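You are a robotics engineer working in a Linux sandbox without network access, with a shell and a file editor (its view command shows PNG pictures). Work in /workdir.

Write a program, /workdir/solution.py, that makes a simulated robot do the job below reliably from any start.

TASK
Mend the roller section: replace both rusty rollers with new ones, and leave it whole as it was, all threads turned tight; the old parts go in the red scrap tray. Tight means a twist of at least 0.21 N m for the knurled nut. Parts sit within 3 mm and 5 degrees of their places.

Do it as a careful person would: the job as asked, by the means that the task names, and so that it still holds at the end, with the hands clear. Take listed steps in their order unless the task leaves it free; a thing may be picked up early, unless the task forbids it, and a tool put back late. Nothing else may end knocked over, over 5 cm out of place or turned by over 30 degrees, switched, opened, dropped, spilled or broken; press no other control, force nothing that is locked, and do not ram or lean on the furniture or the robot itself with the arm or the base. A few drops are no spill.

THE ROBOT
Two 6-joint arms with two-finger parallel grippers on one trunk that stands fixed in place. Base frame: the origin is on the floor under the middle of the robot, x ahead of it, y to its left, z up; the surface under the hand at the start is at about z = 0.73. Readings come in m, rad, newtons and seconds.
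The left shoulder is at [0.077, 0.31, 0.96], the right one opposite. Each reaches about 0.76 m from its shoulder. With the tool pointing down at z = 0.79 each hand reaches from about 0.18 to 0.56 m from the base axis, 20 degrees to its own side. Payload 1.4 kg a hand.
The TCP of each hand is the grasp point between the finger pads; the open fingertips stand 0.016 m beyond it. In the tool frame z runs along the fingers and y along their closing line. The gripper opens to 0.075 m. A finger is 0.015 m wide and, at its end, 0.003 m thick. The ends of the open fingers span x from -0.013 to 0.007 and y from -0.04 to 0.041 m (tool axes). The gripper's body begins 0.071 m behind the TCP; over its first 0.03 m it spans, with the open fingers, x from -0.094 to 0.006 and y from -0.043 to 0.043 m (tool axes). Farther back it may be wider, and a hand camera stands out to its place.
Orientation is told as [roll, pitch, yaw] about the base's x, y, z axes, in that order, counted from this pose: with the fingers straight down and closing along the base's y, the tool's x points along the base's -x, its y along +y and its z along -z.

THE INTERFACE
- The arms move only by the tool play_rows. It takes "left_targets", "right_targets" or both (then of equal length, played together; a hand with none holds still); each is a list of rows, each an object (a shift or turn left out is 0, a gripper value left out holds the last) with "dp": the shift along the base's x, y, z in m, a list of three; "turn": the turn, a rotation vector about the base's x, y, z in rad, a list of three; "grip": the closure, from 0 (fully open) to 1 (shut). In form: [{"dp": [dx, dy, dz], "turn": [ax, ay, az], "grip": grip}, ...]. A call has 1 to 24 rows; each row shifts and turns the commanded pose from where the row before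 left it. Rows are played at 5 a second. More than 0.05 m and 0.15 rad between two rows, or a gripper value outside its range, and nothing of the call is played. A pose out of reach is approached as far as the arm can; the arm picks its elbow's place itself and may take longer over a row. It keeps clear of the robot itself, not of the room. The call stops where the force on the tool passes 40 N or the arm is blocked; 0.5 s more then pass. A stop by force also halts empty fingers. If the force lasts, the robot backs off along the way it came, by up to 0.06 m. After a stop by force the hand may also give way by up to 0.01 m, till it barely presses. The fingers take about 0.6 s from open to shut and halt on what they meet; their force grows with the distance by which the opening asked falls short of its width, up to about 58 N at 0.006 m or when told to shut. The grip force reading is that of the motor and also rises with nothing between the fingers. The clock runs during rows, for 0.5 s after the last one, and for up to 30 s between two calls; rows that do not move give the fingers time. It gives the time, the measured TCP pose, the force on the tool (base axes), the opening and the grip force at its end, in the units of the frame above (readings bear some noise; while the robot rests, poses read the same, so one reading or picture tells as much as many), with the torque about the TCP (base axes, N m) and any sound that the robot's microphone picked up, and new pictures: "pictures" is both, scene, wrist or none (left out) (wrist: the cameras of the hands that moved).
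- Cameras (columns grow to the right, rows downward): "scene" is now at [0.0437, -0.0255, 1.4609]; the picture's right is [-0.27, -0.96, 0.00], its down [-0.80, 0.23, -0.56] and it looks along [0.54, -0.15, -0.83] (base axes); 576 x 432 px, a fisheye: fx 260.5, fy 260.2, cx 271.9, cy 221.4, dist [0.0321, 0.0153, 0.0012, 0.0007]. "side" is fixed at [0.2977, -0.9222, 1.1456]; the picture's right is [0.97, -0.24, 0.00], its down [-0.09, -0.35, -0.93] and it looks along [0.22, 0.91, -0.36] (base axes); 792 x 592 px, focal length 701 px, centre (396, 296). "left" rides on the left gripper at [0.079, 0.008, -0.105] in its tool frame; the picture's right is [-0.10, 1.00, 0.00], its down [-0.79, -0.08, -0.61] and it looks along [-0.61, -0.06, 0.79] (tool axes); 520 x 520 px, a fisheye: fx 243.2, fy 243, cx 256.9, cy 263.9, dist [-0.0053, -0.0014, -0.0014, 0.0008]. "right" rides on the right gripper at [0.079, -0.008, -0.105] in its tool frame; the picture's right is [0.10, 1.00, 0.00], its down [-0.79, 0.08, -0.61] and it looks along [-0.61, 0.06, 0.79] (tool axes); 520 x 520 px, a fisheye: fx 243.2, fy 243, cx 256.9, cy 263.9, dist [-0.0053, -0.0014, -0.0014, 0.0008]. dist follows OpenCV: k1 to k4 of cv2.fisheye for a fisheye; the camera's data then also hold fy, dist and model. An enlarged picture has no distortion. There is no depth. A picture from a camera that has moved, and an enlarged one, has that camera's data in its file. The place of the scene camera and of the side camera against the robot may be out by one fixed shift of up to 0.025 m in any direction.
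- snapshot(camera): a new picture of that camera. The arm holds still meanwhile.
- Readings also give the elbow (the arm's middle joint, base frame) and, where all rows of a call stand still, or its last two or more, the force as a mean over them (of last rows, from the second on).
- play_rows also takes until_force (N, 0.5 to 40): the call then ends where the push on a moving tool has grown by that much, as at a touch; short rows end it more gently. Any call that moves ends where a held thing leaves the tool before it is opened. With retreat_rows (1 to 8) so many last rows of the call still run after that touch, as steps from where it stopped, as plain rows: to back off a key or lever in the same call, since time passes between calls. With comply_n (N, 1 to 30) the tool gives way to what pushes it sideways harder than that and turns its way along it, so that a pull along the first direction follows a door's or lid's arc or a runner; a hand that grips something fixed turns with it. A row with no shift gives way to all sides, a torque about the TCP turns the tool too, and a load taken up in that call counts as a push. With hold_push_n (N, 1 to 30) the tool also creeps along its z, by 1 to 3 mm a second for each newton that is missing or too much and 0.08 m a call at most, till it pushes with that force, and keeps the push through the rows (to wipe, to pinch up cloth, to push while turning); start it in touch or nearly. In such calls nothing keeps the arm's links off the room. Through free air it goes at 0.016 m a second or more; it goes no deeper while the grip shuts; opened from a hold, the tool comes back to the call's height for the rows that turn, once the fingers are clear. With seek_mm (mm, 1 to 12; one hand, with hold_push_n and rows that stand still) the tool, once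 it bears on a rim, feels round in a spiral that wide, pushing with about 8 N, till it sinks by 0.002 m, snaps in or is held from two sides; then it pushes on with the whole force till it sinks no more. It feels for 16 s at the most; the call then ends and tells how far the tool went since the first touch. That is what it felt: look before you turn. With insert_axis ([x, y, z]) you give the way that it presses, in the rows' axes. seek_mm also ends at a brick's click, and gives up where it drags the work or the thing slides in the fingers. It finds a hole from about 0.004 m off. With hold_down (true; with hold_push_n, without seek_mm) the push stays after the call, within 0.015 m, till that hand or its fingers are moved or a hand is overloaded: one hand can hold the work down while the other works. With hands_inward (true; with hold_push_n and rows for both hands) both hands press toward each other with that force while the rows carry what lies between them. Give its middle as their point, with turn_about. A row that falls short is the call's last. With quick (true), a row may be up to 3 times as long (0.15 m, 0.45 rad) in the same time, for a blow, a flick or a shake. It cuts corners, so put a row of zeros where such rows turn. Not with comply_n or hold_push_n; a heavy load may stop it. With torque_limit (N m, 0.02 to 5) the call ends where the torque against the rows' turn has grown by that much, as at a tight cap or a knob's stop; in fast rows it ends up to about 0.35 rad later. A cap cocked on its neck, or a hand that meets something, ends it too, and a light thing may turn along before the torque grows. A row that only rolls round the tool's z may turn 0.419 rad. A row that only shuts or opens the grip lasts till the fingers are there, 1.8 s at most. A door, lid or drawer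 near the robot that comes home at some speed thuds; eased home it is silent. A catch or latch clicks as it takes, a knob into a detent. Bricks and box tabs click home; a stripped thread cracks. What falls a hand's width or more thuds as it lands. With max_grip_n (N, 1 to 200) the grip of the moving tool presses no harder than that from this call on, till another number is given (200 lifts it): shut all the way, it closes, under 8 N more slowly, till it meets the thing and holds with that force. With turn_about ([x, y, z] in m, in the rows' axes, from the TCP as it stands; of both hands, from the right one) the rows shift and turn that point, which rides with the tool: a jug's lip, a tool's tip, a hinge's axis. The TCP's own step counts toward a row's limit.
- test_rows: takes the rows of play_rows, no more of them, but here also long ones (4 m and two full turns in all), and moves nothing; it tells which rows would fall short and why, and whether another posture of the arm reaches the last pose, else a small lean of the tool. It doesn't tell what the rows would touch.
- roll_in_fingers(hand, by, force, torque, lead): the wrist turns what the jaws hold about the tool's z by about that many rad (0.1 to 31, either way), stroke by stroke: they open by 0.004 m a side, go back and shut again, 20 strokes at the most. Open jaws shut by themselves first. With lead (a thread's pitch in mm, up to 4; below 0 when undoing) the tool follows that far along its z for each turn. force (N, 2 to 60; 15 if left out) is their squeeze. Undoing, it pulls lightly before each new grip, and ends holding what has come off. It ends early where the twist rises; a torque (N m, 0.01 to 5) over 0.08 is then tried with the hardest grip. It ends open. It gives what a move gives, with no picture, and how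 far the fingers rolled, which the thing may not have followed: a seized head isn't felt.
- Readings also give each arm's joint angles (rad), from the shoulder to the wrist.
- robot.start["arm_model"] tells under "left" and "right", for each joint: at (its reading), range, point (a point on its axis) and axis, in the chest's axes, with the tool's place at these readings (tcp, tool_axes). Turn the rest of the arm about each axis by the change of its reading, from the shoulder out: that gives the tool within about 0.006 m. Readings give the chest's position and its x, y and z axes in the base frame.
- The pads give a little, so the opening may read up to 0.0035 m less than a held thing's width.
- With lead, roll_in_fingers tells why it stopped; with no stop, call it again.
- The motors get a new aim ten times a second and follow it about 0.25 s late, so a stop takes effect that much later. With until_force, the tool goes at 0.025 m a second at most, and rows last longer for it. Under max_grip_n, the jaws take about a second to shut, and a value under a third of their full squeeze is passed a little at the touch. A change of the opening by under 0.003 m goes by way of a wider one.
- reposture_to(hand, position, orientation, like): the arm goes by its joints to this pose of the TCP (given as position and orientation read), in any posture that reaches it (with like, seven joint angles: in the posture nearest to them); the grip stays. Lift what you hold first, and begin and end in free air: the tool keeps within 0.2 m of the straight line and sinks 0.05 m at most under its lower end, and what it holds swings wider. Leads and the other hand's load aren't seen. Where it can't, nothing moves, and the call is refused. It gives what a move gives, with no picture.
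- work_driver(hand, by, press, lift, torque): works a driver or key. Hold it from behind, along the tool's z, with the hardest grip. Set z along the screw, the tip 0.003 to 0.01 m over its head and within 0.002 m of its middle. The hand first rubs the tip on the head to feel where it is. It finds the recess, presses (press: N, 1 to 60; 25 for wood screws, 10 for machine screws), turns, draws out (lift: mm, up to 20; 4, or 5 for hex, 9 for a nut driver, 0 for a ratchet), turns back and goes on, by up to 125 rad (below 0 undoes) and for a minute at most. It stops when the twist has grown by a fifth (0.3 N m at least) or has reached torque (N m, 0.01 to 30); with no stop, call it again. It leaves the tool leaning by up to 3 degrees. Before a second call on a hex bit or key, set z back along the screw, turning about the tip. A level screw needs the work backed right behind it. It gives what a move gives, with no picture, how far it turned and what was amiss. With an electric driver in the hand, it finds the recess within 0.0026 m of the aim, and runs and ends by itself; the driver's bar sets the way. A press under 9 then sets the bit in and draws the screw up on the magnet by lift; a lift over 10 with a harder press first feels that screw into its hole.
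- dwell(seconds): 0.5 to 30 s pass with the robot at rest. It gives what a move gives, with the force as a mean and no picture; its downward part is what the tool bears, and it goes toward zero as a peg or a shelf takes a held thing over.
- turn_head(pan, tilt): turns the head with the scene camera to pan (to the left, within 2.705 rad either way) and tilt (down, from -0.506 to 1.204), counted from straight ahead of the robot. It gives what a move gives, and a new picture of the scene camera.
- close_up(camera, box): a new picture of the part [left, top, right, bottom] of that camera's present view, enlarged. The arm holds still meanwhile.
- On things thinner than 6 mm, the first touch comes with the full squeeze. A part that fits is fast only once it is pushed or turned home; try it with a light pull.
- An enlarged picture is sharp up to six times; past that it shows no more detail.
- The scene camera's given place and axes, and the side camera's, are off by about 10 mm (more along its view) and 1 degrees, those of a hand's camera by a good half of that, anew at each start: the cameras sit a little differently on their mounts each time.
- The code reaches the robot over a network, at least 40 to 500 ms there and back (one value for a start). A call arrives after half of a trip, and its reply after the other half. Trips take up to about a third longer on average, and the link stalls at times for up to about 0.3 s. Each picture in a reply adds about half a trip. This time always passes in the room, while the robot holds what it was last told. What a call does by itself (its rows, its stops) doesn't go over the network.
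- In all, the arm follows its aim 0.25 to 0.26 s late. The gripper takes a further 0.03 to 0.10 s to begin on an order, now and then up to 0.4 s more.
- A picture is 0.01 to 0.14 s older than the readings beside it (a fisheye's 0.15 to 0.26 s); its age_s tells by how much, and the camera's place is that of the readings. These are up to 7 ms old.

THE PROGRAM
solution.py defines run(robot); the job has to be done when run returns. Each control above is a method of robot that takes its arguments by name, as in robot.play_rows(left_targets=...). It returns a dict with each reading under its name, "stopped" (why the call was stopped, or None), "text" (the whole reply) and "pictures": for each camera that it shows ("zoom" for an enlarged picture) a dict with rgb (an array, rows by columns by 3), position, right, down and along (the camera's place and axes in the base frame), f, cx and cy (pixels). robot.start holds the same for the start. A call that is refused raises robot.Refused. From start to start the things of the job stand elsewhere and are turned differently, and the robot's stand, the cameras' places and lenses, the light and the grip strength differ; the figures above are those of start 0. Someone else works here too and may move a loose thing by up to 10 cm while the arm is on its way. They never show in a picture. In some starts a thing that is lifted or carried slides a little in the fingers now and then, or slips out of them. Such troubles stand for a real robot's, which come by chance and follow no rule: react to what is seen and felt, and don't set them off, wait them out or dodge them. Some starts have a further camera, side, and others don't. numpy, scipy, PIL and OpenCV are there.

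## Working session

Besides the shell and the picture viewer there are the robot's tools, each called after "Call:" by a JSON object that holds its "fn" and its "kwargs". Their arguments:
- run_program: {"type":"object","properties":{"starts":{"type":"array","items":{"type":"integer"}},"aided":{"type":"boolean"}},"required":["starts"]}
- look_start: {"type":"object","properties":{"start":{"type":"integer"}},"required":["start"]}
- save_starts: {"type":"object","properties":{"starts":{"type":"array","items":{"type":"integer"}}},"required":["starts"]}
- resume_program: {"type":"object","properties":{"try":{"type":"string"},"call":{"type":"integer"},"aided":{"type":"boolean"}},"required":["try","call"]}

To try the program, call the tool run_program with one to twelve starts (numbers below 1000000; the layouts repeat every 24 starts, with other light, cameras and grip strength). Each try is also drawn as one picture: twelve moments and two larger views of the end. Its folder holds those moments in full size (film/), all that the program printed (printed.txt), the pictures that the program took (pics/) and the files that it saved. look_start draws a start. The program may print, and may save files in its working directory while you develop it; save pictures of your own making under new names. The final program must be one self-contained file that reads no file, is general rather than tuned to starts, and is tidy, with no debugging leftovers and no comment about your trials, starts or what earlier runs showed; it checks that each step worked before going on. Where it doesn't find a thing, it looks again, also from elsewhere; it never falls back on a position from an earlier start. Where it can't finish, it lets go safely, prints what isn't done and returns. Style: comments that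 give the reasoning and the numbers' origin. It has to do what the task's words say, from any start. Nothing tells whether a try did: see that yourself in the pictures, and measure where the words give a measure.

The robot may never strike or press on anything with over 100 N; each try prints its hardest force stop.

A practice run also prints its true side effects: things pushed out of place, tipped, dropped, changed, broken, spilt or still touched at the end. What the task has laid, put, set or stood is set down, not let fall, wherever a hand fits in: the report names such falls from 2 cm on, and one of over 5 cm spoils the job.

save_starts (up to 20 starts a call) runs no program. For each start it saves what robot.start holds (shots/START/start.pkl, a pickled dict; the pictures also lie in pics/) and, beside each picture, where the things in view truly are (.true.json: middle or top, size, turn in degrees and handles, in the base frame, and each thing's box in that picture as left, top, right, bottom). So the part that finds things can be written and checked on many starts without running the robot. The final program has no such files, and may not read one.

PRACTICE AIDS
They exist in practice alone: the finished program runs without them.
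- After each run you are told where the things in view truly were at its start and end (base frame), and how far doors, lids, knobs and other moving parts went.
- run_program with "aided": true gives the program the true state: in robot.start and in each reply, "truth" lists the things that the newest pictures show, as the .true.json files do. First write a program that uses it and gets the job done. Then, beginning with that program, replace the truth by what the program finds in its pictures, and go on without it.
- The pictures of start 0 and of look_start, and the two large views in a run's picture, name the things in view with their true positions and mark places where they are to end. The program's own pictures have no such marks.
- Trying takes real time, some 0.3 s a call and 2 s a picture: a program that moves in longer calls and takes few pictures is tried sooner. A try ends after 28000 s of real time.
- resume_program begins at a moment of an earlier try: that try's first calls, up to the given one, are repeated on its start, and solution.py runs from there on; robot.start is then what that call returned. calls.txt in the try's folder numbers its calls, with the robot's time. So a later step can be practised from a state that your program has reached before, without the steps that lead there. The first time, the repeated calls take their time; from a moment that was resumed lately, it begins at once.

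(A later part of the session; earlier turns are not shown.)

```bash
cd /workdir && cat src/p00_head.py src/p15_parts.py src/p17_grip.py src/p50_plan.py
```

```text
"""Mends the roller section: nuts off, guide bars off, the rusty rollers into the scrap tray, new ones in, bars back,
nuts tight.

The arms are soft and their readings are millimetres and degrees off, so the section's fixed frame serves as the
yardstick: each picture from a hand is matched to models of the parts, which corrects both the arm's calibration and
the parts' places. The last millimetre is found by touch. Lengths are in m, angles in rad unless said otherwise.
"""


# ---- The things of the job ----

# Sizes in m, measured in enlarged pictures of the hand cameras. The section's own axes are u along the rollers
# and away from the robot, v along the bars and z up from the table. A bar or roller lies along its own x.
TABLE_Z = 0.73
RAIL_U = 0.093
RAIL_TOP = 0.05
SLOT_V = (-0.105, -0.035, 0.035, 0.105)
AXLE_Z = 0.044
PIN_V = 0.145
PIN_TOP = 0.06
STUD_TOP = 0.08
BAR_HEIGHT = 0.018
KNOB_Z = 0.014
ROLLER_SEATS = [pose((0, v, AXLE_Z)) for v in SLOT_V]
BAR_SEATS = [pose((u, 0, RAIL_TOP + BAR_HEIGHT / 2), rot(Z * np.pi / 2)) for u in (-RAIL_U, RAIL_U)]
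NUT_SEATS = [pose((u, 0, RAIL_TOP + BAR_HEIGHT + KNOB_Z)) for u in (-RAIL_U, RAIL_U)]


def frame_solids():
    """The rails' tops shine, while their upright faces mirror the table and show no edge against it."""
    solids = [box((-0.085, 0.085), (side * 0.1215, side * 0.16), (0, 0.004), STEEL) for side in (-1, 1)]
    cuts = [-0.16] + [v + side * 0.007 for v in SLOT_V for side in (-1, 1)] + [0.16]
    for u in (-RAIL_U, RAIL_U):
        us = u - 0.008, u + 0.008
        solids.append(box(us, (-0.16, 0.16), (0, RAIL_TOP - 0.0003), MIRROR, False))
        solids += [box(us, vs, (RAIL_TOP - 0.0003, RAIL_TOP), STEEL) for vs in zip(cuts[::2], cuts[1::2])]
        solids.append(Drum((u, 0, RAIL_TOP), (u, 0, STUD_TOP), 0.004, MIRROR, False))
        solids += [Drum((u, v, RAIL_TOP), (u, v, PIN_TOP), 0.003, MIRROR, False) for v in (-PIN_V, PIN_V)]
    return solids


def bar_solids():
    """A bar has a hole for the stud in its middle and one for a pin near each end."""
    top = BAR_HEIGHT / 2
    return [box((-0.16, 0.16), (-0.008, 0.008), (-top, top), YELLOW)] + [
        Drum((x, 0, top - 0.001), (x, 0, top + 0.0001), radius, HOLE)
        for x, radius in ((-PIN_V, 0.0033), (0, 0.005), (PIN_V, 0.0033))]


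BAR_ON_SIDE = [box((-0.16, 0.16), (-BAR_HEIGHT / 2, BAR_HEIGHT / 2), (-0.008, 0.008), YELLOW)]


def nut_solids():
    """The nut's origin is the middle of its knob; a brass collar lies under that."""
    return [Drum(-0.007 * Z, 0.007 * Z, 0.015, DARK), Drum(0.007 * Z, 0.0071 * Z, 0.015, SHEEN, False),
            Drum(-KNOB_Z * Z, -0.007 * Z, 0.0075, MIRROR, False)]


def roller_solids(rusty):
    """A tube, its end caps and the axle."""
    return [Drum(-0.078 * X, 0.078 * X, 0.02, RUST if rusty else STEEL),
            Drum(-0.0825 * X, 0.0825 * X, 0.0195, DARK if rusty else BLUE), Drum(-0.1 * X, 0.1 * X, 0.005, STEEL)]


def tray_solids():
    walls = [box((side * 0.119, side * 0.123), (-0.078, 0.078), (0, 0.045), RED) for side in (-1, 1)]
    walls += [box((-0.123, 0.123), (side * 0.074, side * 0.078), (0, 0.045), RED) for side in (-1, 1)]
    return walls + [box((-0.123, 0.123), (-0.078, 0.078), (0, 0.003), RED, False)]


def cradle_solids():
    return [box((-0.07, 0.07), (-0.075, 0.075), (0, 0.018), DARK)]


def leaflet_solids():
    """An A3 sheet on a stand that leans back by 27 degrees; its origin is the middle of its front edge."""
    return [Block([(x, y, z) for x, z in ((0, 0), (0.135, 0.265), (0.19, 0)) for y in (-0.21, 0.21)], MIRROR, False)]


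# ---- The hand and its holds ----

# A finger is a wedge with these cross sections in the tool frame, as its own camera shows them: z, its two bounds
# in x, and its thickness.
FINGER = np.array([(0.016, -0.008, 0.0047, 0.0031), (-0.0135, -0.0293, 0.0063, 0.0071),
                   (-0.05, -0.0525, 0.0073, 0.0211)])
FULL_OPENING = 0.075
FULL_SQUEEZE = 200
# The table, and the robot's own trunk below its shoulders.
ROOM = Body([box((-1, 2), (-2, 2), (TABLE_Z - 0.1, TABLE_Z), TABLE, False),
             box((-0.1, 0.17), (-0.45, 0.45), (0.8, 0.91), DARK, False)], np.eye(4))


def hand_solids(width):
    """The hand at some opening as its camera sees it: the body, the carriages and the fingers."""
    solids = [box((-0.096, 0.008), (-0.045 - width / 4, 0.045 + width / 4), (-0.2, -0.064), HAND, False)]
    for side in (-1, 1):
        ys = side * width / 2, side * (width / 2 + 0.025)
        solids.append(box((-0.06, 0.008), ys, (-0.064, -0.0502), HAND, False))
        for pair in zip(FINGER, FINGER[1:]):
            solids.append(Block([(x, side * (width / 2 + y), z) for z, x0, x1, thick in pair
                                 for x in (x0, x1) for y in (0.0004, thick)], HAND))
    return solids


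def hand_balls(width):
    """Balls that fill the fingers, the gripper's body, the wrist and the camera on its stalk. A finger counts as
    the whole wedge from its tip to its carriage, whose far corner is at x = -0.092, z = -0.068."""
    balls = []
    for z in (0.0145, 0.009, 0.002, -0.006, -0.015, -0.026, -0.038, -0.05, -0.062):
        x0, x1, r = -0.0085 + 0.99 * (z - 0.016), 0.005 - 0.03 * (z - 0.016), 0.00155 - 0.135 * (z - 0.016)
        balls += [(x, side * (width / 2 + r), z, r) for side in (-1, 1) for x in np.linspace(x0 + r, x1 - r, 4)]
    balls += [(x, y, -0.086, 0.017) for x in np.linspace(-0.079, -0.009, 3) for y in np.linspace(-0.036, 0.036, 3)]
    balls += [(-0.044, 0, z, 0.045) for z in (-0.12, -0.17, -0.23)]
    balls += [(0.083, 0, -0.111, 0.021), (0.055, 0, -0.118, 0.012), (0.025, 0, -0.122, 0.012)]
    return np.array(balls)


def hold(pitch, reach, offset=0.0, yaw=0.0):
    """The tool in a thing's axes. The fingertips pass the thing's x axis by `reach` at `offset` from its middle,
    and the tool leans along that axis by `pitch` (degrees)."""
    # The pad's middle lies 3 mm beside the tool's axis.
    return pose(offset * X, tool_axes(*np.radians([yaw, pitch]))) @ pose((0.003, 0, reach - FINGER[0, 0]))


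class Grip:
    """How a sort of thing is held: its `holds` and the turns that leave it `alike`, each with a cost, its `size`
    between the fingers and their `opening` around it, its weight (N), the `lift` that takes it clear of its
    seat, how far it may `slide` in the hand (m, degrees; tool axes), and balls that fill it. On the way into its
    seat it has to pass `ledges`: each has a height over the seat, meets the thing at some distance from its
    middle, leaves it some play (m along, m across, rad about the vertical), and may have a taper that centres it
    under some push (N)."""

    def __init__(self, solids, holds, alike, size, opening, weight, lift, slide, balls, ledges):
        poses, costs = (np.array(column) for column in zip(*holds))
        clear = clearance(poses, hand_balls(opening), [Body(solids, np.eye(4))]) > 0.004
        self.holds, self.costs = poses[clear], costs[clear]
        self.alike, self.alike_costs = (np.array(column) for column in zip(*alike))
        self.size, self.opening, self.weight, self.lift, self.slide = size, opening, weight, lift, slide
        self.widths, self.balls, self.ledges = (size + 0.007, opening), np.array(balls), ledges
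        self.span = np.max(self.balls[:, 0] + self.balls[:, 3])

    def fits(self, width):
        """Whether shut fingers at this width hold such a thing; the pads give, so it reads up to 3.5 mm too thin."""
        return -0.0045 < width - self.size < 0.004


# An upright hold in the middle is the surest; a leaning one, or one off the middle, only adds reach. The ledges'
# heights and plays follow from the sizes above: the stud's tip in a nut's or a bar's hole, a roller's caps between
# the rails, and its axle in the slots.
NUT_GRIP = Grip(nut_solids(),
                holds=[(hold(lean, 0.007), (lean / 30) ** 2) for lean in (0, 10, 20, 28, 35, 42, 47)],
                alike=[(turned(Z * a), 0) for a in np.radians(np.arange(0, 360, 15))],
                size=0.03, opening=0.052, weight=0.4, lift=0.016, slide=((0.003, 0, 0.002), (0, 3, 0)),
                balls=[(0, 0, 0, 0.016)],
                ledges=[(0.0045, 0, (0.0011, 0.0011, 1), 0)])
# A bar lies flat between the pads, so a hand that leans across it rolls it, and then it binds on its stud and pins.
BAR_GRIP = Grip(bar_solids(),
                holds=[(hold(pitch, reach - abs(pitch) / 8000, offset, yaw),
                        (pitch / 30) ** 2 + (offset / 0.028) ** 2 + (0.005 - reach) / 0.004)
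                       for pitch in (-28, -20, -12, 0, 12, 24, 32, 38, 44, 50) for reach in (0.002, 0.005)
                       for offset in (-0.07, 0, 0.07) for yaw in (0, 180)],
                alike=[(turned(X * np.radians(roll)), 1.2 * abs(roll)) for roll in np.r_[-3.75:4:2.5, -25:26:2.5]],
                size=0.016, opening=0.036, weight=2.5, lift=0.042, slide=((0.006, 0, 0.003), (1, 4, 0)),
                balls=[(x, 0, 0, 0.01) for x in np.linspace(-0.15, 0.15, 21)],
                ledges=[(STUD_TOP - RAIL_TOP, 0, (0.0014, 0.0014, 1), 5)])
# The gaps between the rollers are 30 mm wide, so the fingers open by only 6 mm a side.
ROLLER_GRIP = Grip(roller_solids(False),
                   holds=[(hold(pitch, reach, offset),
                           (pitch / 35) ** 2 + (offset / 0.04) ** 2 + (0.011 - reach) / 0.008)
                          for pitch in (-25, -12, 0, 15, 30, 40, 48) for reach in (0.0065, 0.011)
                          for offset in np.linspace(-0.066, 0.066, 7)],
                   alike=[(turned(X * a) @ turned(Z * b), 0)
                          for a in np.radians(np.arange(-36, 37, 12)) for b in (0, np.pi)],
                   size=0.04, opening=0.052, weight=3.6, lift=0.045, slide=((0.008, 0, 0.004), (0, 5, 0)),
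                   balls=[(x, 0, 0, 0.02) for x in np.linspace(-0.066, 0.066, 9)]
                   + [(x, 0, 0, 0.006) for x in (-0.094, 0.094)],
                   ledges=[(0.025, 0.084, (0.0023, 0.01, 1), 0), (0.011, RAIL_U, (1, 0.003, 0.03), 0)])


# ---- Choosing holds, places and ways ----
# Costs are pure numbers that are added up. Each is scaled so that 1 is a mild drawback, such as a lean of 30 degrees
# or a joint 10 degrees from its end, and infinity is a collision or a pose out of reach.

# The empty hand comes and goes along its own axis over this length, from where its camera sees the thing well.
BACK = pose((0, 0, -0.05))
# No more poses than this are weighed at once; they take some 60 MB and a second or two.
MOST_POSES = 100000


def raised(T, height):
    return pose(height * Z) @ T


def squared(T, across):
    """The pose T, turned the least that lays its y axis along a line."""
    turn = np.cross(T[:3, 1], across) * np.sign(T[:3, 1] @ across)
    return moved(T, np.r_[0, 0, 0, turn / np.sinc(np.arcsin(min(np.linalg.norm(turn), 1)) / np.pi)])


def reach_cost(arm, *ways):
    """How near the joints come to their ends in any of these like arrays of tool poses; infinite if too near."""
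    room = np.min([arm.chain.room(arm.cal.postures(way.reshape(-1, 4, 4))) for way in ways], 0)
    # The margin leaves room for the dead bands and for a change of the calibration.
    return np.where(room.min(1) > 0.05, 3 * np.exp(-room / 0.15).sum(1), np.inf).reshape(ways[0].shape[:-2])


def crowding(widths, obstacles, *ways):
    """How near the hand comes to the obstacles, at any of some openings, in any of these like arrays of tool poses.
    The gripper's body and the camera need more room than the fingers, since an error in angle moves them more."""
    balls = np.unique(np.vstack([hand_balls(width) for width in widths]), axis=0)
    cost = 0
    for some, need in ((balls[balls[:, 2] > -0.07], 0.003), (balls[balls[:, 2] <= -0.07], 0.008)):
        gap = np.min([clearance(way.reshape(-1, 4, 4), some, obstacles) for way in ways], 0)
        cost += np.where(gap > 0.001, (need / np.maximum(gap, 0.001)) ** 2, np.inf)
    return cost.reshape(ways[0].shape[:-2])


def strain(arm, poses, grip, obstacles, cost=0.0, batch=900):
    """Adds to `cost` how awkward each tool pose is, with the ways into it and out of it. In each row of poses the
    most promising are tried against the obstacles, a batch at a time, only until one of them is clear. Poses
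    like one in which the hand has failed before cost more, so that a new try goes another way."""
    for T in arm.shunned:
        cost = cost + 2.5 * np.exp(-(((poses - T) * (2, 2, 2, 50)) ** 2).sum((-2, -1)))
    slant = np.arccos(np.clip(-poses[..., 2, 2], -1, 1))
    cost = cost + slant ** 2 + reach_cost(arm, poses, raised(poses, grip.lift), poses @ BACK)
    rank = np.argsort(np.argsort(cost, -1), -1) // batch
    total = np.full(cost.shape, np.inf)
    for turn in range(8):
        tried = np.isfinite(cost) & (rank == turn) & np.isinf(total.min(-1, keepdims=True))
        some = poses[tried]
        total[tried] = cost[tried] + crowding(grip.widths, obstacles, some, raised(some, grip.lift), some @ BACK)
    return total


def best_holds(arm, grip, here, costs, there, obstacles):
    """For each pose `there`, the cost of the best hold that serves it and one of the poses `here`, which have
    their own `costs`, and the tool's pose at the latter."""
    cheap = np.argsort(costs)[:MOST_POSES // (len(grip.holds) * len(grip.alike))]
    here, costs = variants(grip, here[cheap], np.take(costs, cheap))
    poses = here @ grip.holds[:, None]
    travel = 0.1 * np.abs(arm.cal.postures(poses.reshape(-1, 4, 4)) - arm.q).sum(1).reshape(poses.shape[:2])
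    cost = strain(arm, poses, grip, obstacles, grip.costs[:, None] + costs + travel, 14)
    poses, cost = poses[np.arange(len(poses)), cost.argmin(1)], cost.min(1)
    kept = np.argsort(cost)[:max(8, MOST_POSES // (len(there) * len(grip.alike)))]
    far = (there[:, None, None] @ grip.alike[:, None] @ grip.holds[kept]).reshape(len(there), -1, 4, 4)
    cost = np.add.outer(grip.alike_costs, cost[kept]).ravel()
    total = strain(arm, far, grip, obstacles, cost, max(4, 1500 // len(there)))
    return total.min(1), poses[kept[total.argmin(1) % len(kept)]]


def variants(grip, poses, costs):
    """All the poses that come to the same as these, with their costs."""
    return (poses[:, None] @ grip.alike).reshape(-1, 4, 4), np.add.outer(costs, grip.alike_costs).ravel()


def misfit(part):
    """How far a part is from its home, as a share of the 3 mm and 5 degrees allowed."""
    if part.kind is BAR:
        # A picture is less sure of a bar's place than its pins are: it is home if both ends are down around them.
        off = apply(part.T, (-PIN_V * X, PIN_V * X)) - apply(part.home, (-PIN_V * X, PIN_V * X))
        return np.abs(off @ part.home[:3, :3] / (0.006, 0.003, 0.005)).max()
    axis = 2 if part.kind is NUT else 0
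    angle = np.arcsin(min(1, np.linalg.norm(np.cross(part.T[:3, axis], part.home[:3, axis]))))
    return max(np.linalg.norm(part.T[:3, 3] - part.home[:3, 3]) / 0.003, np.degrees(angle) / 5)


def apart(T, thing):
    """How far a thing's middle or its ends are from where the pose T would put them, either way round."""
    skew = np.linalg.norm(np.cross(T[:3, 0], thing.T[:3, 0])) * (thing.kind is not NUT)
    return np.linalg.norm(T[:3, 3] - thing.T[:3, 3]) + skew * thing.high[0]


def spots(thing, mat, obstacles, step, turn):
    """Poses in which a thing can lie on the free mat, `step` m and `turn` degrees apart, with a cost for each."""
    grip = thing.kind.grip
    every = max(1, round(step / mat.cell))
    places = mat.points[::every, ::every][mat.space[::every, ::every] > 0.02] + thing.kind.rest * Z
    turns = np.radians(np.arange(-90, 90, turn)) if grip.span > 0.05 else [0.0]
    poses = np.concatenate([np.tile(turned(Z * (heading(thing.T[:3, 0]) + a)), (len(places), 1, 1)) for a in turns])
    poses[:, :3, 3] = np.tile(places, (len(turns), 1))
    centres = poses[:, None, :3, 3] + poses[:, None, :3, 0] * grip.balls[:, :1]
    room = (mat.room(centres) - grip.balls[:, 3]).min(1)
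    poses, room = poses[room > 0.01], room[room > 0.01]
    room = np.minimum(room, clearance(poses, grip.balls, [b for b in obstacles if b is not ROOM], 0.06))
    poses, room = poses[room > 0.01], room[room > 0.01]
    return poses, (0.025 / room) ** 2


def tray_places(arms, tray, obstacles, first):
    """Poses for a roller on the tray's floor. For the `first`, the cost is that of the best place it leaves."""
    grip = ROLLER_GRIP
    poses = np.array([tray.T @ pose((x, y, 0.0235), rot(Z * yaw)) for x in (-0.013, 0, 0.013)
                      for y in np.linspace(-0.04, 0.04, 7) for yaw in (-0.15, 0, 0.15)])
    poses = poses[clearance(raised(poses, 0.004), grip.balls, obstacles) > 0.003]
    costs = 0.01 / clearance(raised(poses, 0.015), grip.balls, obstacles)
    if first:
        tools = (poses[:, None, None] @ grip.alike[:, None] @ grip.holds).reshape(len(poses), -1, 4, 4)
        hold_costs = np.tile(grip.costs, len(grip.alike))
        cost = np.min([strain(arm, tools, grip, obstacles, hold_costs, 25) for arm in arms], 0)
        place, _ = able = np.nonzero(np.isfinite(cost))
        for i, T in enumerate(poses):
            there = [Thing(OLD_ROLLER, T)]
            free = (clearance(poses, grip.balls, there) > 0.008)[place]
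            left = cost[able][free] + crowding([grip.opening + 0.004], there, tools[able][free])
            costs[i] += min(left.min(initial=np.inf), 30)
    return poses, costs - costs.min(initial=np.inf)


def raking(arms, thing, place, mat, obstacles, touches):
    """The best way for shut fingertips to sweep a thing at some place sideways into the open: its cost, the arm, and
    the tool's first and last pose. Each of the `touches` is a distance behind the thing's crest, a lean (degrees)
    and a cost."""
    grip, starts, ends, costs = thing.kind.grip, [], [], []
    for yaw in heading(place[:3, 0]) + np.radians(np.arange(0, 360, 30 if thing.kind is NUT else 180)):
        T = pose(place[:3, 3], rot(Z * yaw))
        room = clearance((T @ pose(0.03 * Y))[None], grip.balls, [b for b in obstacles if b is not ROOM], 0.06)[0]
        # A roller rolls on for a little after the sweep, and must stay on the mat too.
        room *= mat.holds(apply(T, [(side * grip.span, 0.03 + 1.25 * grip.size, 0) for side in (-0.7, 0.7)])).all()
        for (back, lean, cost), pitch, turn in itertools.product(touches, (0, 25, 45), (0, 180)):
            crest = pose((0, -back, thing.high[2])) @ turned(-X * np.radians(lean))
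            starts.append(T @ crest @ hold(pitch, 0, 0, turn))
            ends.append(pose(T[:3, 1] * (0.045 + back)) @ starts[-1])
            costs.append((0.06 / room if room > 0.004 else np.inf) + cost + pitch / 45)
    ways = np.array(starts), np.array(ends), np.array(starts) @ BACK
    costs = costs + crowding([0.0], obstacles, *ways) + [reach_cost(arm, *ways) for arm in arms]
    i, j = np.unravel_index(costs.argmin(), costs.shape)
    return costs[i, j], arms[i], starts[j], ends[j]


def turning(arm, centre, obstacles):
    """The best way for this arm to turn a nut on its stud: a merit, the hold, and the run of headings (rad). A run
    must span 40 degrees, and one of over half a turn is no better than that."""
    headings = heading(centre - arm.chain.base) + np.radians(np.arange(-150, 151, 5))
    nuts = np.array([pose(centre, rot(Z * a)) for a in headings])
    best = -np.inf, None, None
    for grasp, cost in zip(NUT_GRIP.holds, NUT_GRIP.costs):
        ways = nuts @ grasp, raised(nuts @ grasp, 0.024)
        awkward = reach_cost(arm, *ways) + crowding(NUT_GRIP.widths, obstacles, *ways)
        for first, last in np.flatnonzero(np.diff(np.r_[0, awkward < 3.5, 0])).reshape(-1, 2):
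            merit = min(last - first - 1, 36) / 8 - cost - 2 * np.median(awkward[first:last])
            if last - first > 8 and merit > best[0]:
                best = merit, grasp, (headings[first], headings[last - 1])
    return best


def vantage(arm, point, swing, obstacles):
    """A tool pose from which the hand's camera looks at a point, turned by `swing` against the line from the
    shoulder; the nearest that is easy to reach."""
    toward = heading(point - arm.chain.base)
    poses, costs = [], []
    for back in np.arange(0, 0.5, 0.04):
        for height in (0.15, 0.19, 0.23):
            for lean in (0.0, 0.35):
                for share in (1.0, 0.5):
                    place = point * (1, 1, 0) - back * rot(Z * toward) @ X + (TABLE_Z + height) * Z
                    poses.append(pose(place, tool_axes(toward + share * swing, lean)))
                    # The camera looks 37 degrees ahead of the fingers; the best view lies just beyond them.
                    seen = unit(apply(inv(poses[-1] @ arm.cal.mount), point))
                    costs.append(6 * back + 8 * height + 2 * (1 - share) + 3 * np.sum((seen[:2] - (0, -0.1)) ** 2))
    poses = np.array(poses)
    cost = costs + reach_cost(arm, poses) + 30 * crowding([FULL_OPENING], obstacles, poses)
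    return poses[cost.argmin()] if np.isfinite(cost.min()) else None


def lifted(arm, q, rise):
    """A posture with the tool higher up; an outstretched arm can only rise if it also draws back."""
    T = arm.cal.tool(q)
    out = (T[:3, 3] - arm.chain.base) * (1, 1, 0)
    T[:3, 3] += rise * Z - unit(out) * np.clip(np.linalg.norm(out) - 0.38, 0, rise)
    return np.clip(arm.cal.postures(T[None])[0], *(arm.chain.limits + [[0.06], [-0.06]]))


def route(arm, goal, width, obstacles):
    """Postures, one for each row, that take the arm and its load to a posture: straight by its joints if that
    keeps clear of the obstacles, else over them."""
    balls = hand_balls(width)
    if arm.held:
        load = arm.held.kind.grip.balls
        balls = np.vstack([balls, np.column_stack([apply(arm.grasp, load[:, :3]), load[:, 3]])])

    # Someone may have put a loose thing anywhere on the table, so ways stay above the tallest of them.
    obstacles = obstacles and [*obstacles, Body(ROOM.solids[:1], pose(0.03 * Z))]
    best = np.inf, None
    for rise in (0, 0.025, 0.05, 0.08, 0.12, 0.17):
        corners = [arm.q, lifted(arm, arm.q, rise), lifted(arm, goal, rise), goal] if rise else [arm.q, goal]
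        postures = []
        for a, b in zip(corners, corners[1:]):
            # These steps keep the tool under about 0.2 m and 0.6 rad a second.
            count = 1 + int(np.max(np.abs(b - a) / (0.07, 0.07, 0.09, 0.11, 0.11, 0.12)))
            postures += [a + (b - a) * (i + 1) / count for i in range(count)]
        poses = np.array([arm.tool] + [arm.cal.tool(q) for q in postures])
        gaps = clearance(poses, balls, obstacles)
        ends = [0.7 * gaps[i] + 0.3 * np.linalg.norm(poses[:, :3, 3] - poses[i, :3, 3], axis=1) for i in (0, -1)]
        lack = np.maximum(np.minimum(np.minimum(*ends), 0.022) - gaps, 0)[1:-1]
        # A load that slips falls the harder from a high way, so that has to gain some room to be taken.
        cost = np.sum(lack ** 2) + 0.001 * rise
        if cost < best[0]:
            best = cost, postures
        if not lack.any():
            break
    return best[1]
```

```bash
cd /workdir && tail -8 src/p58_bench.py; head -18 src/p25_find.py; cat src/p55_nut.py; cat dev/t_hunt2.py; cat dev/e14.py; cat dev/e13.py
```

```text
                best = motion, share - margin
            if best[1] > 0.8:
                break
        if best[1] < 0.35:
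            raise Setback(f"the {thing.kind.name} does not show in the fingers as it should")
        thing.T = best[0] @ thing.T
        arm.carry(thing)
        return view


# ---- Finding things ----

@functools.lru_cache(6)
def colour_classes(view):
    """For each stuff, how much each pixel looks like it (0 to 1). Colours are taken against the green mat's,
    which cancels the camera's cast and exposure; the bounds are the ranges that the stuffs then cover."""
    log = np.log(view.rgb + 8)
    image = np.dstack([log[..., 0] - log[..., 1], log[..., 2] - log[..., 1], log.mean(-1)])
    # The mat is the greenest of the greenish colours that cover much of the table in front of the robot.
    zone = np.mgrid[0.15:0.8:0.008, -0.7:0.8:0.008, TABLE_Z:1].reshape(3, -1).T
    pixels = view.project(zone)
    seen = view.sample(pixels[None], image)[0][view.shows(pixels) & ((zone - view.T[:3, 3]) @ view.T[:3, 2] > 0)]
    seen = np.vstack([seen[seen[:, 2] > 4.2], (-0.23, -0.03, 4.9)])
    counts, reds, blues = np.histogram2d(*seen.T[:2], (25, 20), ((-0.54, -0.04), (-0.24, 0.16)))
    counts = cv2.blur(counts, (3, 3))
    peaks = np.argwhere((counts == cv2.dilate(counts, np.ones((5, 5)))) & (counts >= 0.2 * counts.max()))


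# ---- Turning a nut ----

# The studs are M8 with the standard pitch; a nut is free once it has risen by 7.5 mm.
THREAD_PITCH = 0.00125
THREAD_TURNS = 6
# The twist grows by about 0.9 N m for each radian past the seat. The joints' friction adds up to 0.15 N m to its
# reading, so this reading leaves a good margin over the 0.21 N m asked for.
TIGHT_READING = 0.37


class Wrench:
    """Turns a nut about its stud, stroke by stroke, within a window of headings."""

    def __init__(self, arm, nut, grasp, window):
        self.arm, self.nut, self.grasp = arm, nut, grasp
        self.first, self.last = window
        self.middle = np.mean(window)
        self.centre, self.turns = nut.home[:3, 3].copy(), 0.0
        self.gauge()

    def gauge(self):
        """Takes the number of turns that the nut is off its seat from its height."""
        self.turns = np.clip((self.nut.T[2, 3] - self.nut.home[2, 3]) / THREAD_PITCH, 0, THREAD_TURNS)

    def nut_at(self, angle, turns):
        return pose(self.centre + np.clip(turns, 0, THREAD_TURNS) * THREAD_PITCH * Z, rot(Z * angle))

    @property
    def angle(self):
        return self.middle + wrap(heading((self.arm.tool @ inv(self.grasp))[:3, 0]) - self.middle)

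    def arc(self, end, pitched, sink=0.0):
        """Postures from here to a heading, which follow the thread if `pitched`. A leaning hand swings the whole
        arm, so it takes smaller steps."""
        start, step = self.angle, 0.36 / (1 + 2 * np.arccos(-self.grasp[2, 2]))
        poses = np.array([self.nut_at(a, self.turns + pitched * (a - start) / (2 * np.pi)) @ self.grasp
                          for a in np.linspace(start, end, 2 + int(abs(end - start) / step))])
        poses[1:, 2, 3] -= sink
        return [self.arm.cal.angles(T) for T in poses]

    def swing(self, end):
        """Opens the fingers and takes them around the knob to a heading. The knob is 14 mm high and a pad 13 mm
        wide, so they must end up within 4 mm of their place."""
        postures = self.arc(end, False)
        self.arm.follow(postures[:1] * 2 + postures, 1, NUT_GRIP.opening, free=False, quick=True)
        self.arm.settle(self.nut_at(end, self.turns) @ self.grasp, 0.004, 0.0)

    def stroke(self, end, sink=0.0):
        """Grips the knob and turns the hand to a heading. A nut that is tight slips in the fingers."""
        start, postures = self.angle, self.arc(end, True, sink)
        wait = 3 if self.arm.width > NUT_GRIP.size + 0.003 else 0
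        self.arm.follow([self.arm.posture] * wait + postures[1:], 2, 0.0, free=False, quick=True)
        self.turns += (self.angle - start) / (2 * np.pi)
        self.nut.T = self.nut_at(0, self.turns)
        if not NUT_GRIP.fits(self.arm.width):
            raise Setback("the fingers lost the nut")

    def comes_off(self):
        """A light pull: the soft arm gives 5 to 25 N if the nut stays. If it comes, the hand now carries it."""
        arm = self.arm
        arm.rest()
        before = arm.tool
        for T in (raised(before, 0.022), before):
            arm.glide(T, 0.04, free=False, rest=1)
            arm.rest()
            if arm.tool[2, 3] - before[2, 3] > 0.006:
                self.nut.T, self.nut.seated = arm.tool @ inv(self.grasp), False
                arm.carry(self.nut)
                return True
        return False

    def undo(self):
        """Unscrews the nut. Near the thread's end the fingers open only after a pull has shown that it holds, and
        the strokes end in the middle of the window, where the arm is the least outstretched."""
        loose = THREAD_TURNS - 0.5
        while self.turns < 2 * THREAD_TURNS:
            self.swing(self.first)
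            self.stroke(self.last if self.turns + (self.last - self.first) / (2 * np.pi) < loose else self.middle)
            if self.turns > loose and self.comes_off():
                return
        raise Setback("the nut does not come off")

    def twist(self):
        return self.arm.reply[self.arm.name + "_torque"][2]

    def do_up(self):
        """Runs the nut down, pressing a little at first so that it catches the thread. Its last turn goes in small
        steps, since fingers that turn on around a tight knob soon roll off it."""
        while self.turns > -2:
            if self.turns > 1.1:
                self.stroke(max(self.first, self.angle - 2 * np.pi * (self.turns - 1)),
                            sink=0.004 * (self.turns > THREAD_TURNS - 1.2))
            while self.turns <= 1.1 and self.angle > self.first + 0.1:
                self.stroke(max(self.first, self.angle - 0.2))
                if self.twist() > TIGHT_READING:
                    self.arm.rest()
                    if self.twist() > TIGHT_READING:
                        return
            self.swing(self.last)
        raise Setback("the nut does not get tight")
exec(open('/workdir/dev/dw.py').read())
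run=sys.argv[1]; idx=int(sys.argv[2]); ims=[]
mat=newmat(run)
for n in map(int,sys.argv[3:]):
    job,arm,v=look_at(run,n); job.mat=mat; th=job.things[idx]; job.out=[arm]; th.lost=True
    t=time.time(); T,sh=job.hunt(th,[v],th.T[:3,3],0.35); t=time.time()-t; Ts,shs=job.seated_sighting(v,th)
    f=lambda T: None if T is None else (lambda A: np.r_[A[:3,3]*1e3,np.degrees(heading(A[:3,0])),np.degrees(np.arcsin(A[2,0]))].round(1))(inv(job.frame.T)@T)
    print(n,th.kind.name,'hunt',f(T),'%.2f'%sh,'%.1fs'%t,'seated',f(Ts),'%.2f'%shs)
    ims.append(cv2.resize(overlay(v,[th.at(T)],job.others(th)) if T is not None else bgr(v),(520,520)))
cv2.imwrite('/tmp/m.png',grid(ims,3))


# fault injector for bars and rollers; nuts are put next to things before they are screwed on
CFG=json.load(open('/workdir/dev/cfg.json'))
class I: rng=None; step=None; count=0; on=True
class Cap(Exception): pass
@hook(Arm,'play')
def _(f,s,aims,width,quick):
    job=S.job
    if S.n>CFG.get('cap',800): raise Cap()
    if job is None or not s.held or width is not None or not I.on or s.held.kind is NUT: return f(s,aims,width,quick)
    if I.rng is None: I.rng=np.random.default_rng(int(abs(job.frame.T[0,3])*1e7))
    ps=np.array([s.tool[:3,3]]+[s.chain.forward(a)[0][:3,3] for a in aims]); d=np.linalg.norm(np.diff(ps,axis=0),axis=1); d[0]=0
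    w=(0.5+d/0.02)*(d.sum()>0.035)
    hit=np.flatnonzero(I.rng.random(len(aims))<w/CFG.get('rate',100))
    if not len(hit) or I.step is s.held: return f(s,aims,width,quick)
    k=hit[0]; t=s.held; I.step=t
    f(s,aims[:k+1],None,quick); P('INJECT',t.kind.name,inF(t.T),'row',k,'of',len(aims))
    f(s,[aims[k]]*2,min(0.075,t.kind.grip.size+0.02),quick); job.write_off(s); s.sent=None
    raise Setback('injected slip')
def corner(job,nut):
    w=job.wrench(nut); ps=[]
    for b in job.all_of(CRADLE)+job.all_of(TRAY)+[job.frame]:
        if getattr(b,'lost',False): continue
        for sx in (-1,1):
            ps+=[apply(b.T,(sx*(b.high[0]+0.017),y,0)) for y in np.linspace(-1,1,7)*(b.high[1]-0.01)]
            if b is not job.frame: ps+=[apply(b.T,(x,sx*(b.high[1]+0.017),0)) for x in np.linspace(-1,1,7)*(b.high[0]-0.01)]
    ps=np.array([pose((p[0],p[1],TABLE_Z+KNOB_Z)) for p in ps])
    bad=np.isinf(strain(w.arm,ps[:,None]@NUT_GRIP.alike@w.grasp,NUT_GRIP,job.bodies(nut)).min(1))
    P('CORNER',bad.sum(),'of',len(ps)); was=nut.T[:3,3].copy()
    job.move(nut,lambda t:(ps,20.0*~bad+10*np.linalg.norm(ps[:,:3,3]-job.frame.T[:3,3],axis=1)),lambda t:np.linalg.norm(t.T[:3,3]-was)>0.01 and np.linalg.norm(ps[:,:3,3]-t.T[:3,3],axis=1).min()<0.012)
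_steps=Job.steps
def steps(s):
    for i,x in enumerate(_steps(s)):
        if i==17 and CFG.get('corner'): yield 'x',corner,s,s.all_of(NUT)[1]
        if i==17+CFG.get('corner',0): return
        yield x
Job.steps=steps
if CFG.get('corner'): Wrench.do_up=lambda s:(_ for _ in ()).throw(Cap())

# trials: a bar on its side; far bar with a force ramp
class Cap(Exception): pass
@hook(Arm,'play')
def _(f,s,*a):
    if S.n>CFG.get('cap',420): raise Cap()
    return f(s,*a)
CFG=json.load(open('/workdir/dev/cfg.json'))
class I: sq=30
@hook(Arm,'press')
def _(f,s,q): return f(s,I.sq if q==30 else q)
def tr(job,t):
    if S.F is None: return '',None
    c=[x for x in S.truth if x['name']==TN[t.kind.name] and 'centre' in x]
    if not c: return '',None
    x=min(c,key=lambda x:np.linalg.norm(t.T[:3,3]-x['centre'])); return '%s yaw %.1f tilt %s'%((apply(inv(S.F),x['centre'])*1e3).round(1),np.degrees(wrap(np.radians(x['yaw'])-heading(S.F[:3,0]),np.pi)),x.get('tilt')),x.get('tilt')
def pick(job,thing):
    job.search(thing)
    if job.holder(thing): return
    arm,T,stops,costs=job.plan(thing,*job.places(thing))
    if not job.reach(arm,thing,T): raise Setback('moved')
    job.seize(arm,thing)
def extra(job):
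    rng=np.random.default_rng(int(abs(job.frame.T[0,3])*1e7)); far=job.frame.T[0,3]>0.52 and abs(job.frame.T[1,3])<0.25
    k=int(far); nut=job.all_of(NUT)[k]; bar=job.all_of(BAR)[k]; n=7
    P('STEP 7 nut'); job.attempt(job.take_off,nut); job.reserved={}
    try:
      for i in range(9):
        n+=1; t0=S.t
        if far:
            I.sq=(30,20,42)[i%3]; P('STEP',n,'far',I.sq); job.attempt(pick,job,bar); P('RESULT pick',I.sq,'setbacks',job.setbacks)
        else:
            P('STEP',n,'tip'); job.attempt(job.park,bar); bar.solids=BAR_ON_SIDE; job.attempt(pick,job,bar); bar.solids=BAR_ON_SIDE
            job.attempt(job.stand_up,bar); job.attempt(job.search,bar); P('RESULT tipped',tr(job,bar)[0]); t0=S.t
        job.attempt(job.seat,bar); job.look(job.out[0]); P('RESULT seat setbacks',job.setbacks,tr(job,bar)[0],'%.0f s'%(S.t-t0))
    except Cap: pass
```

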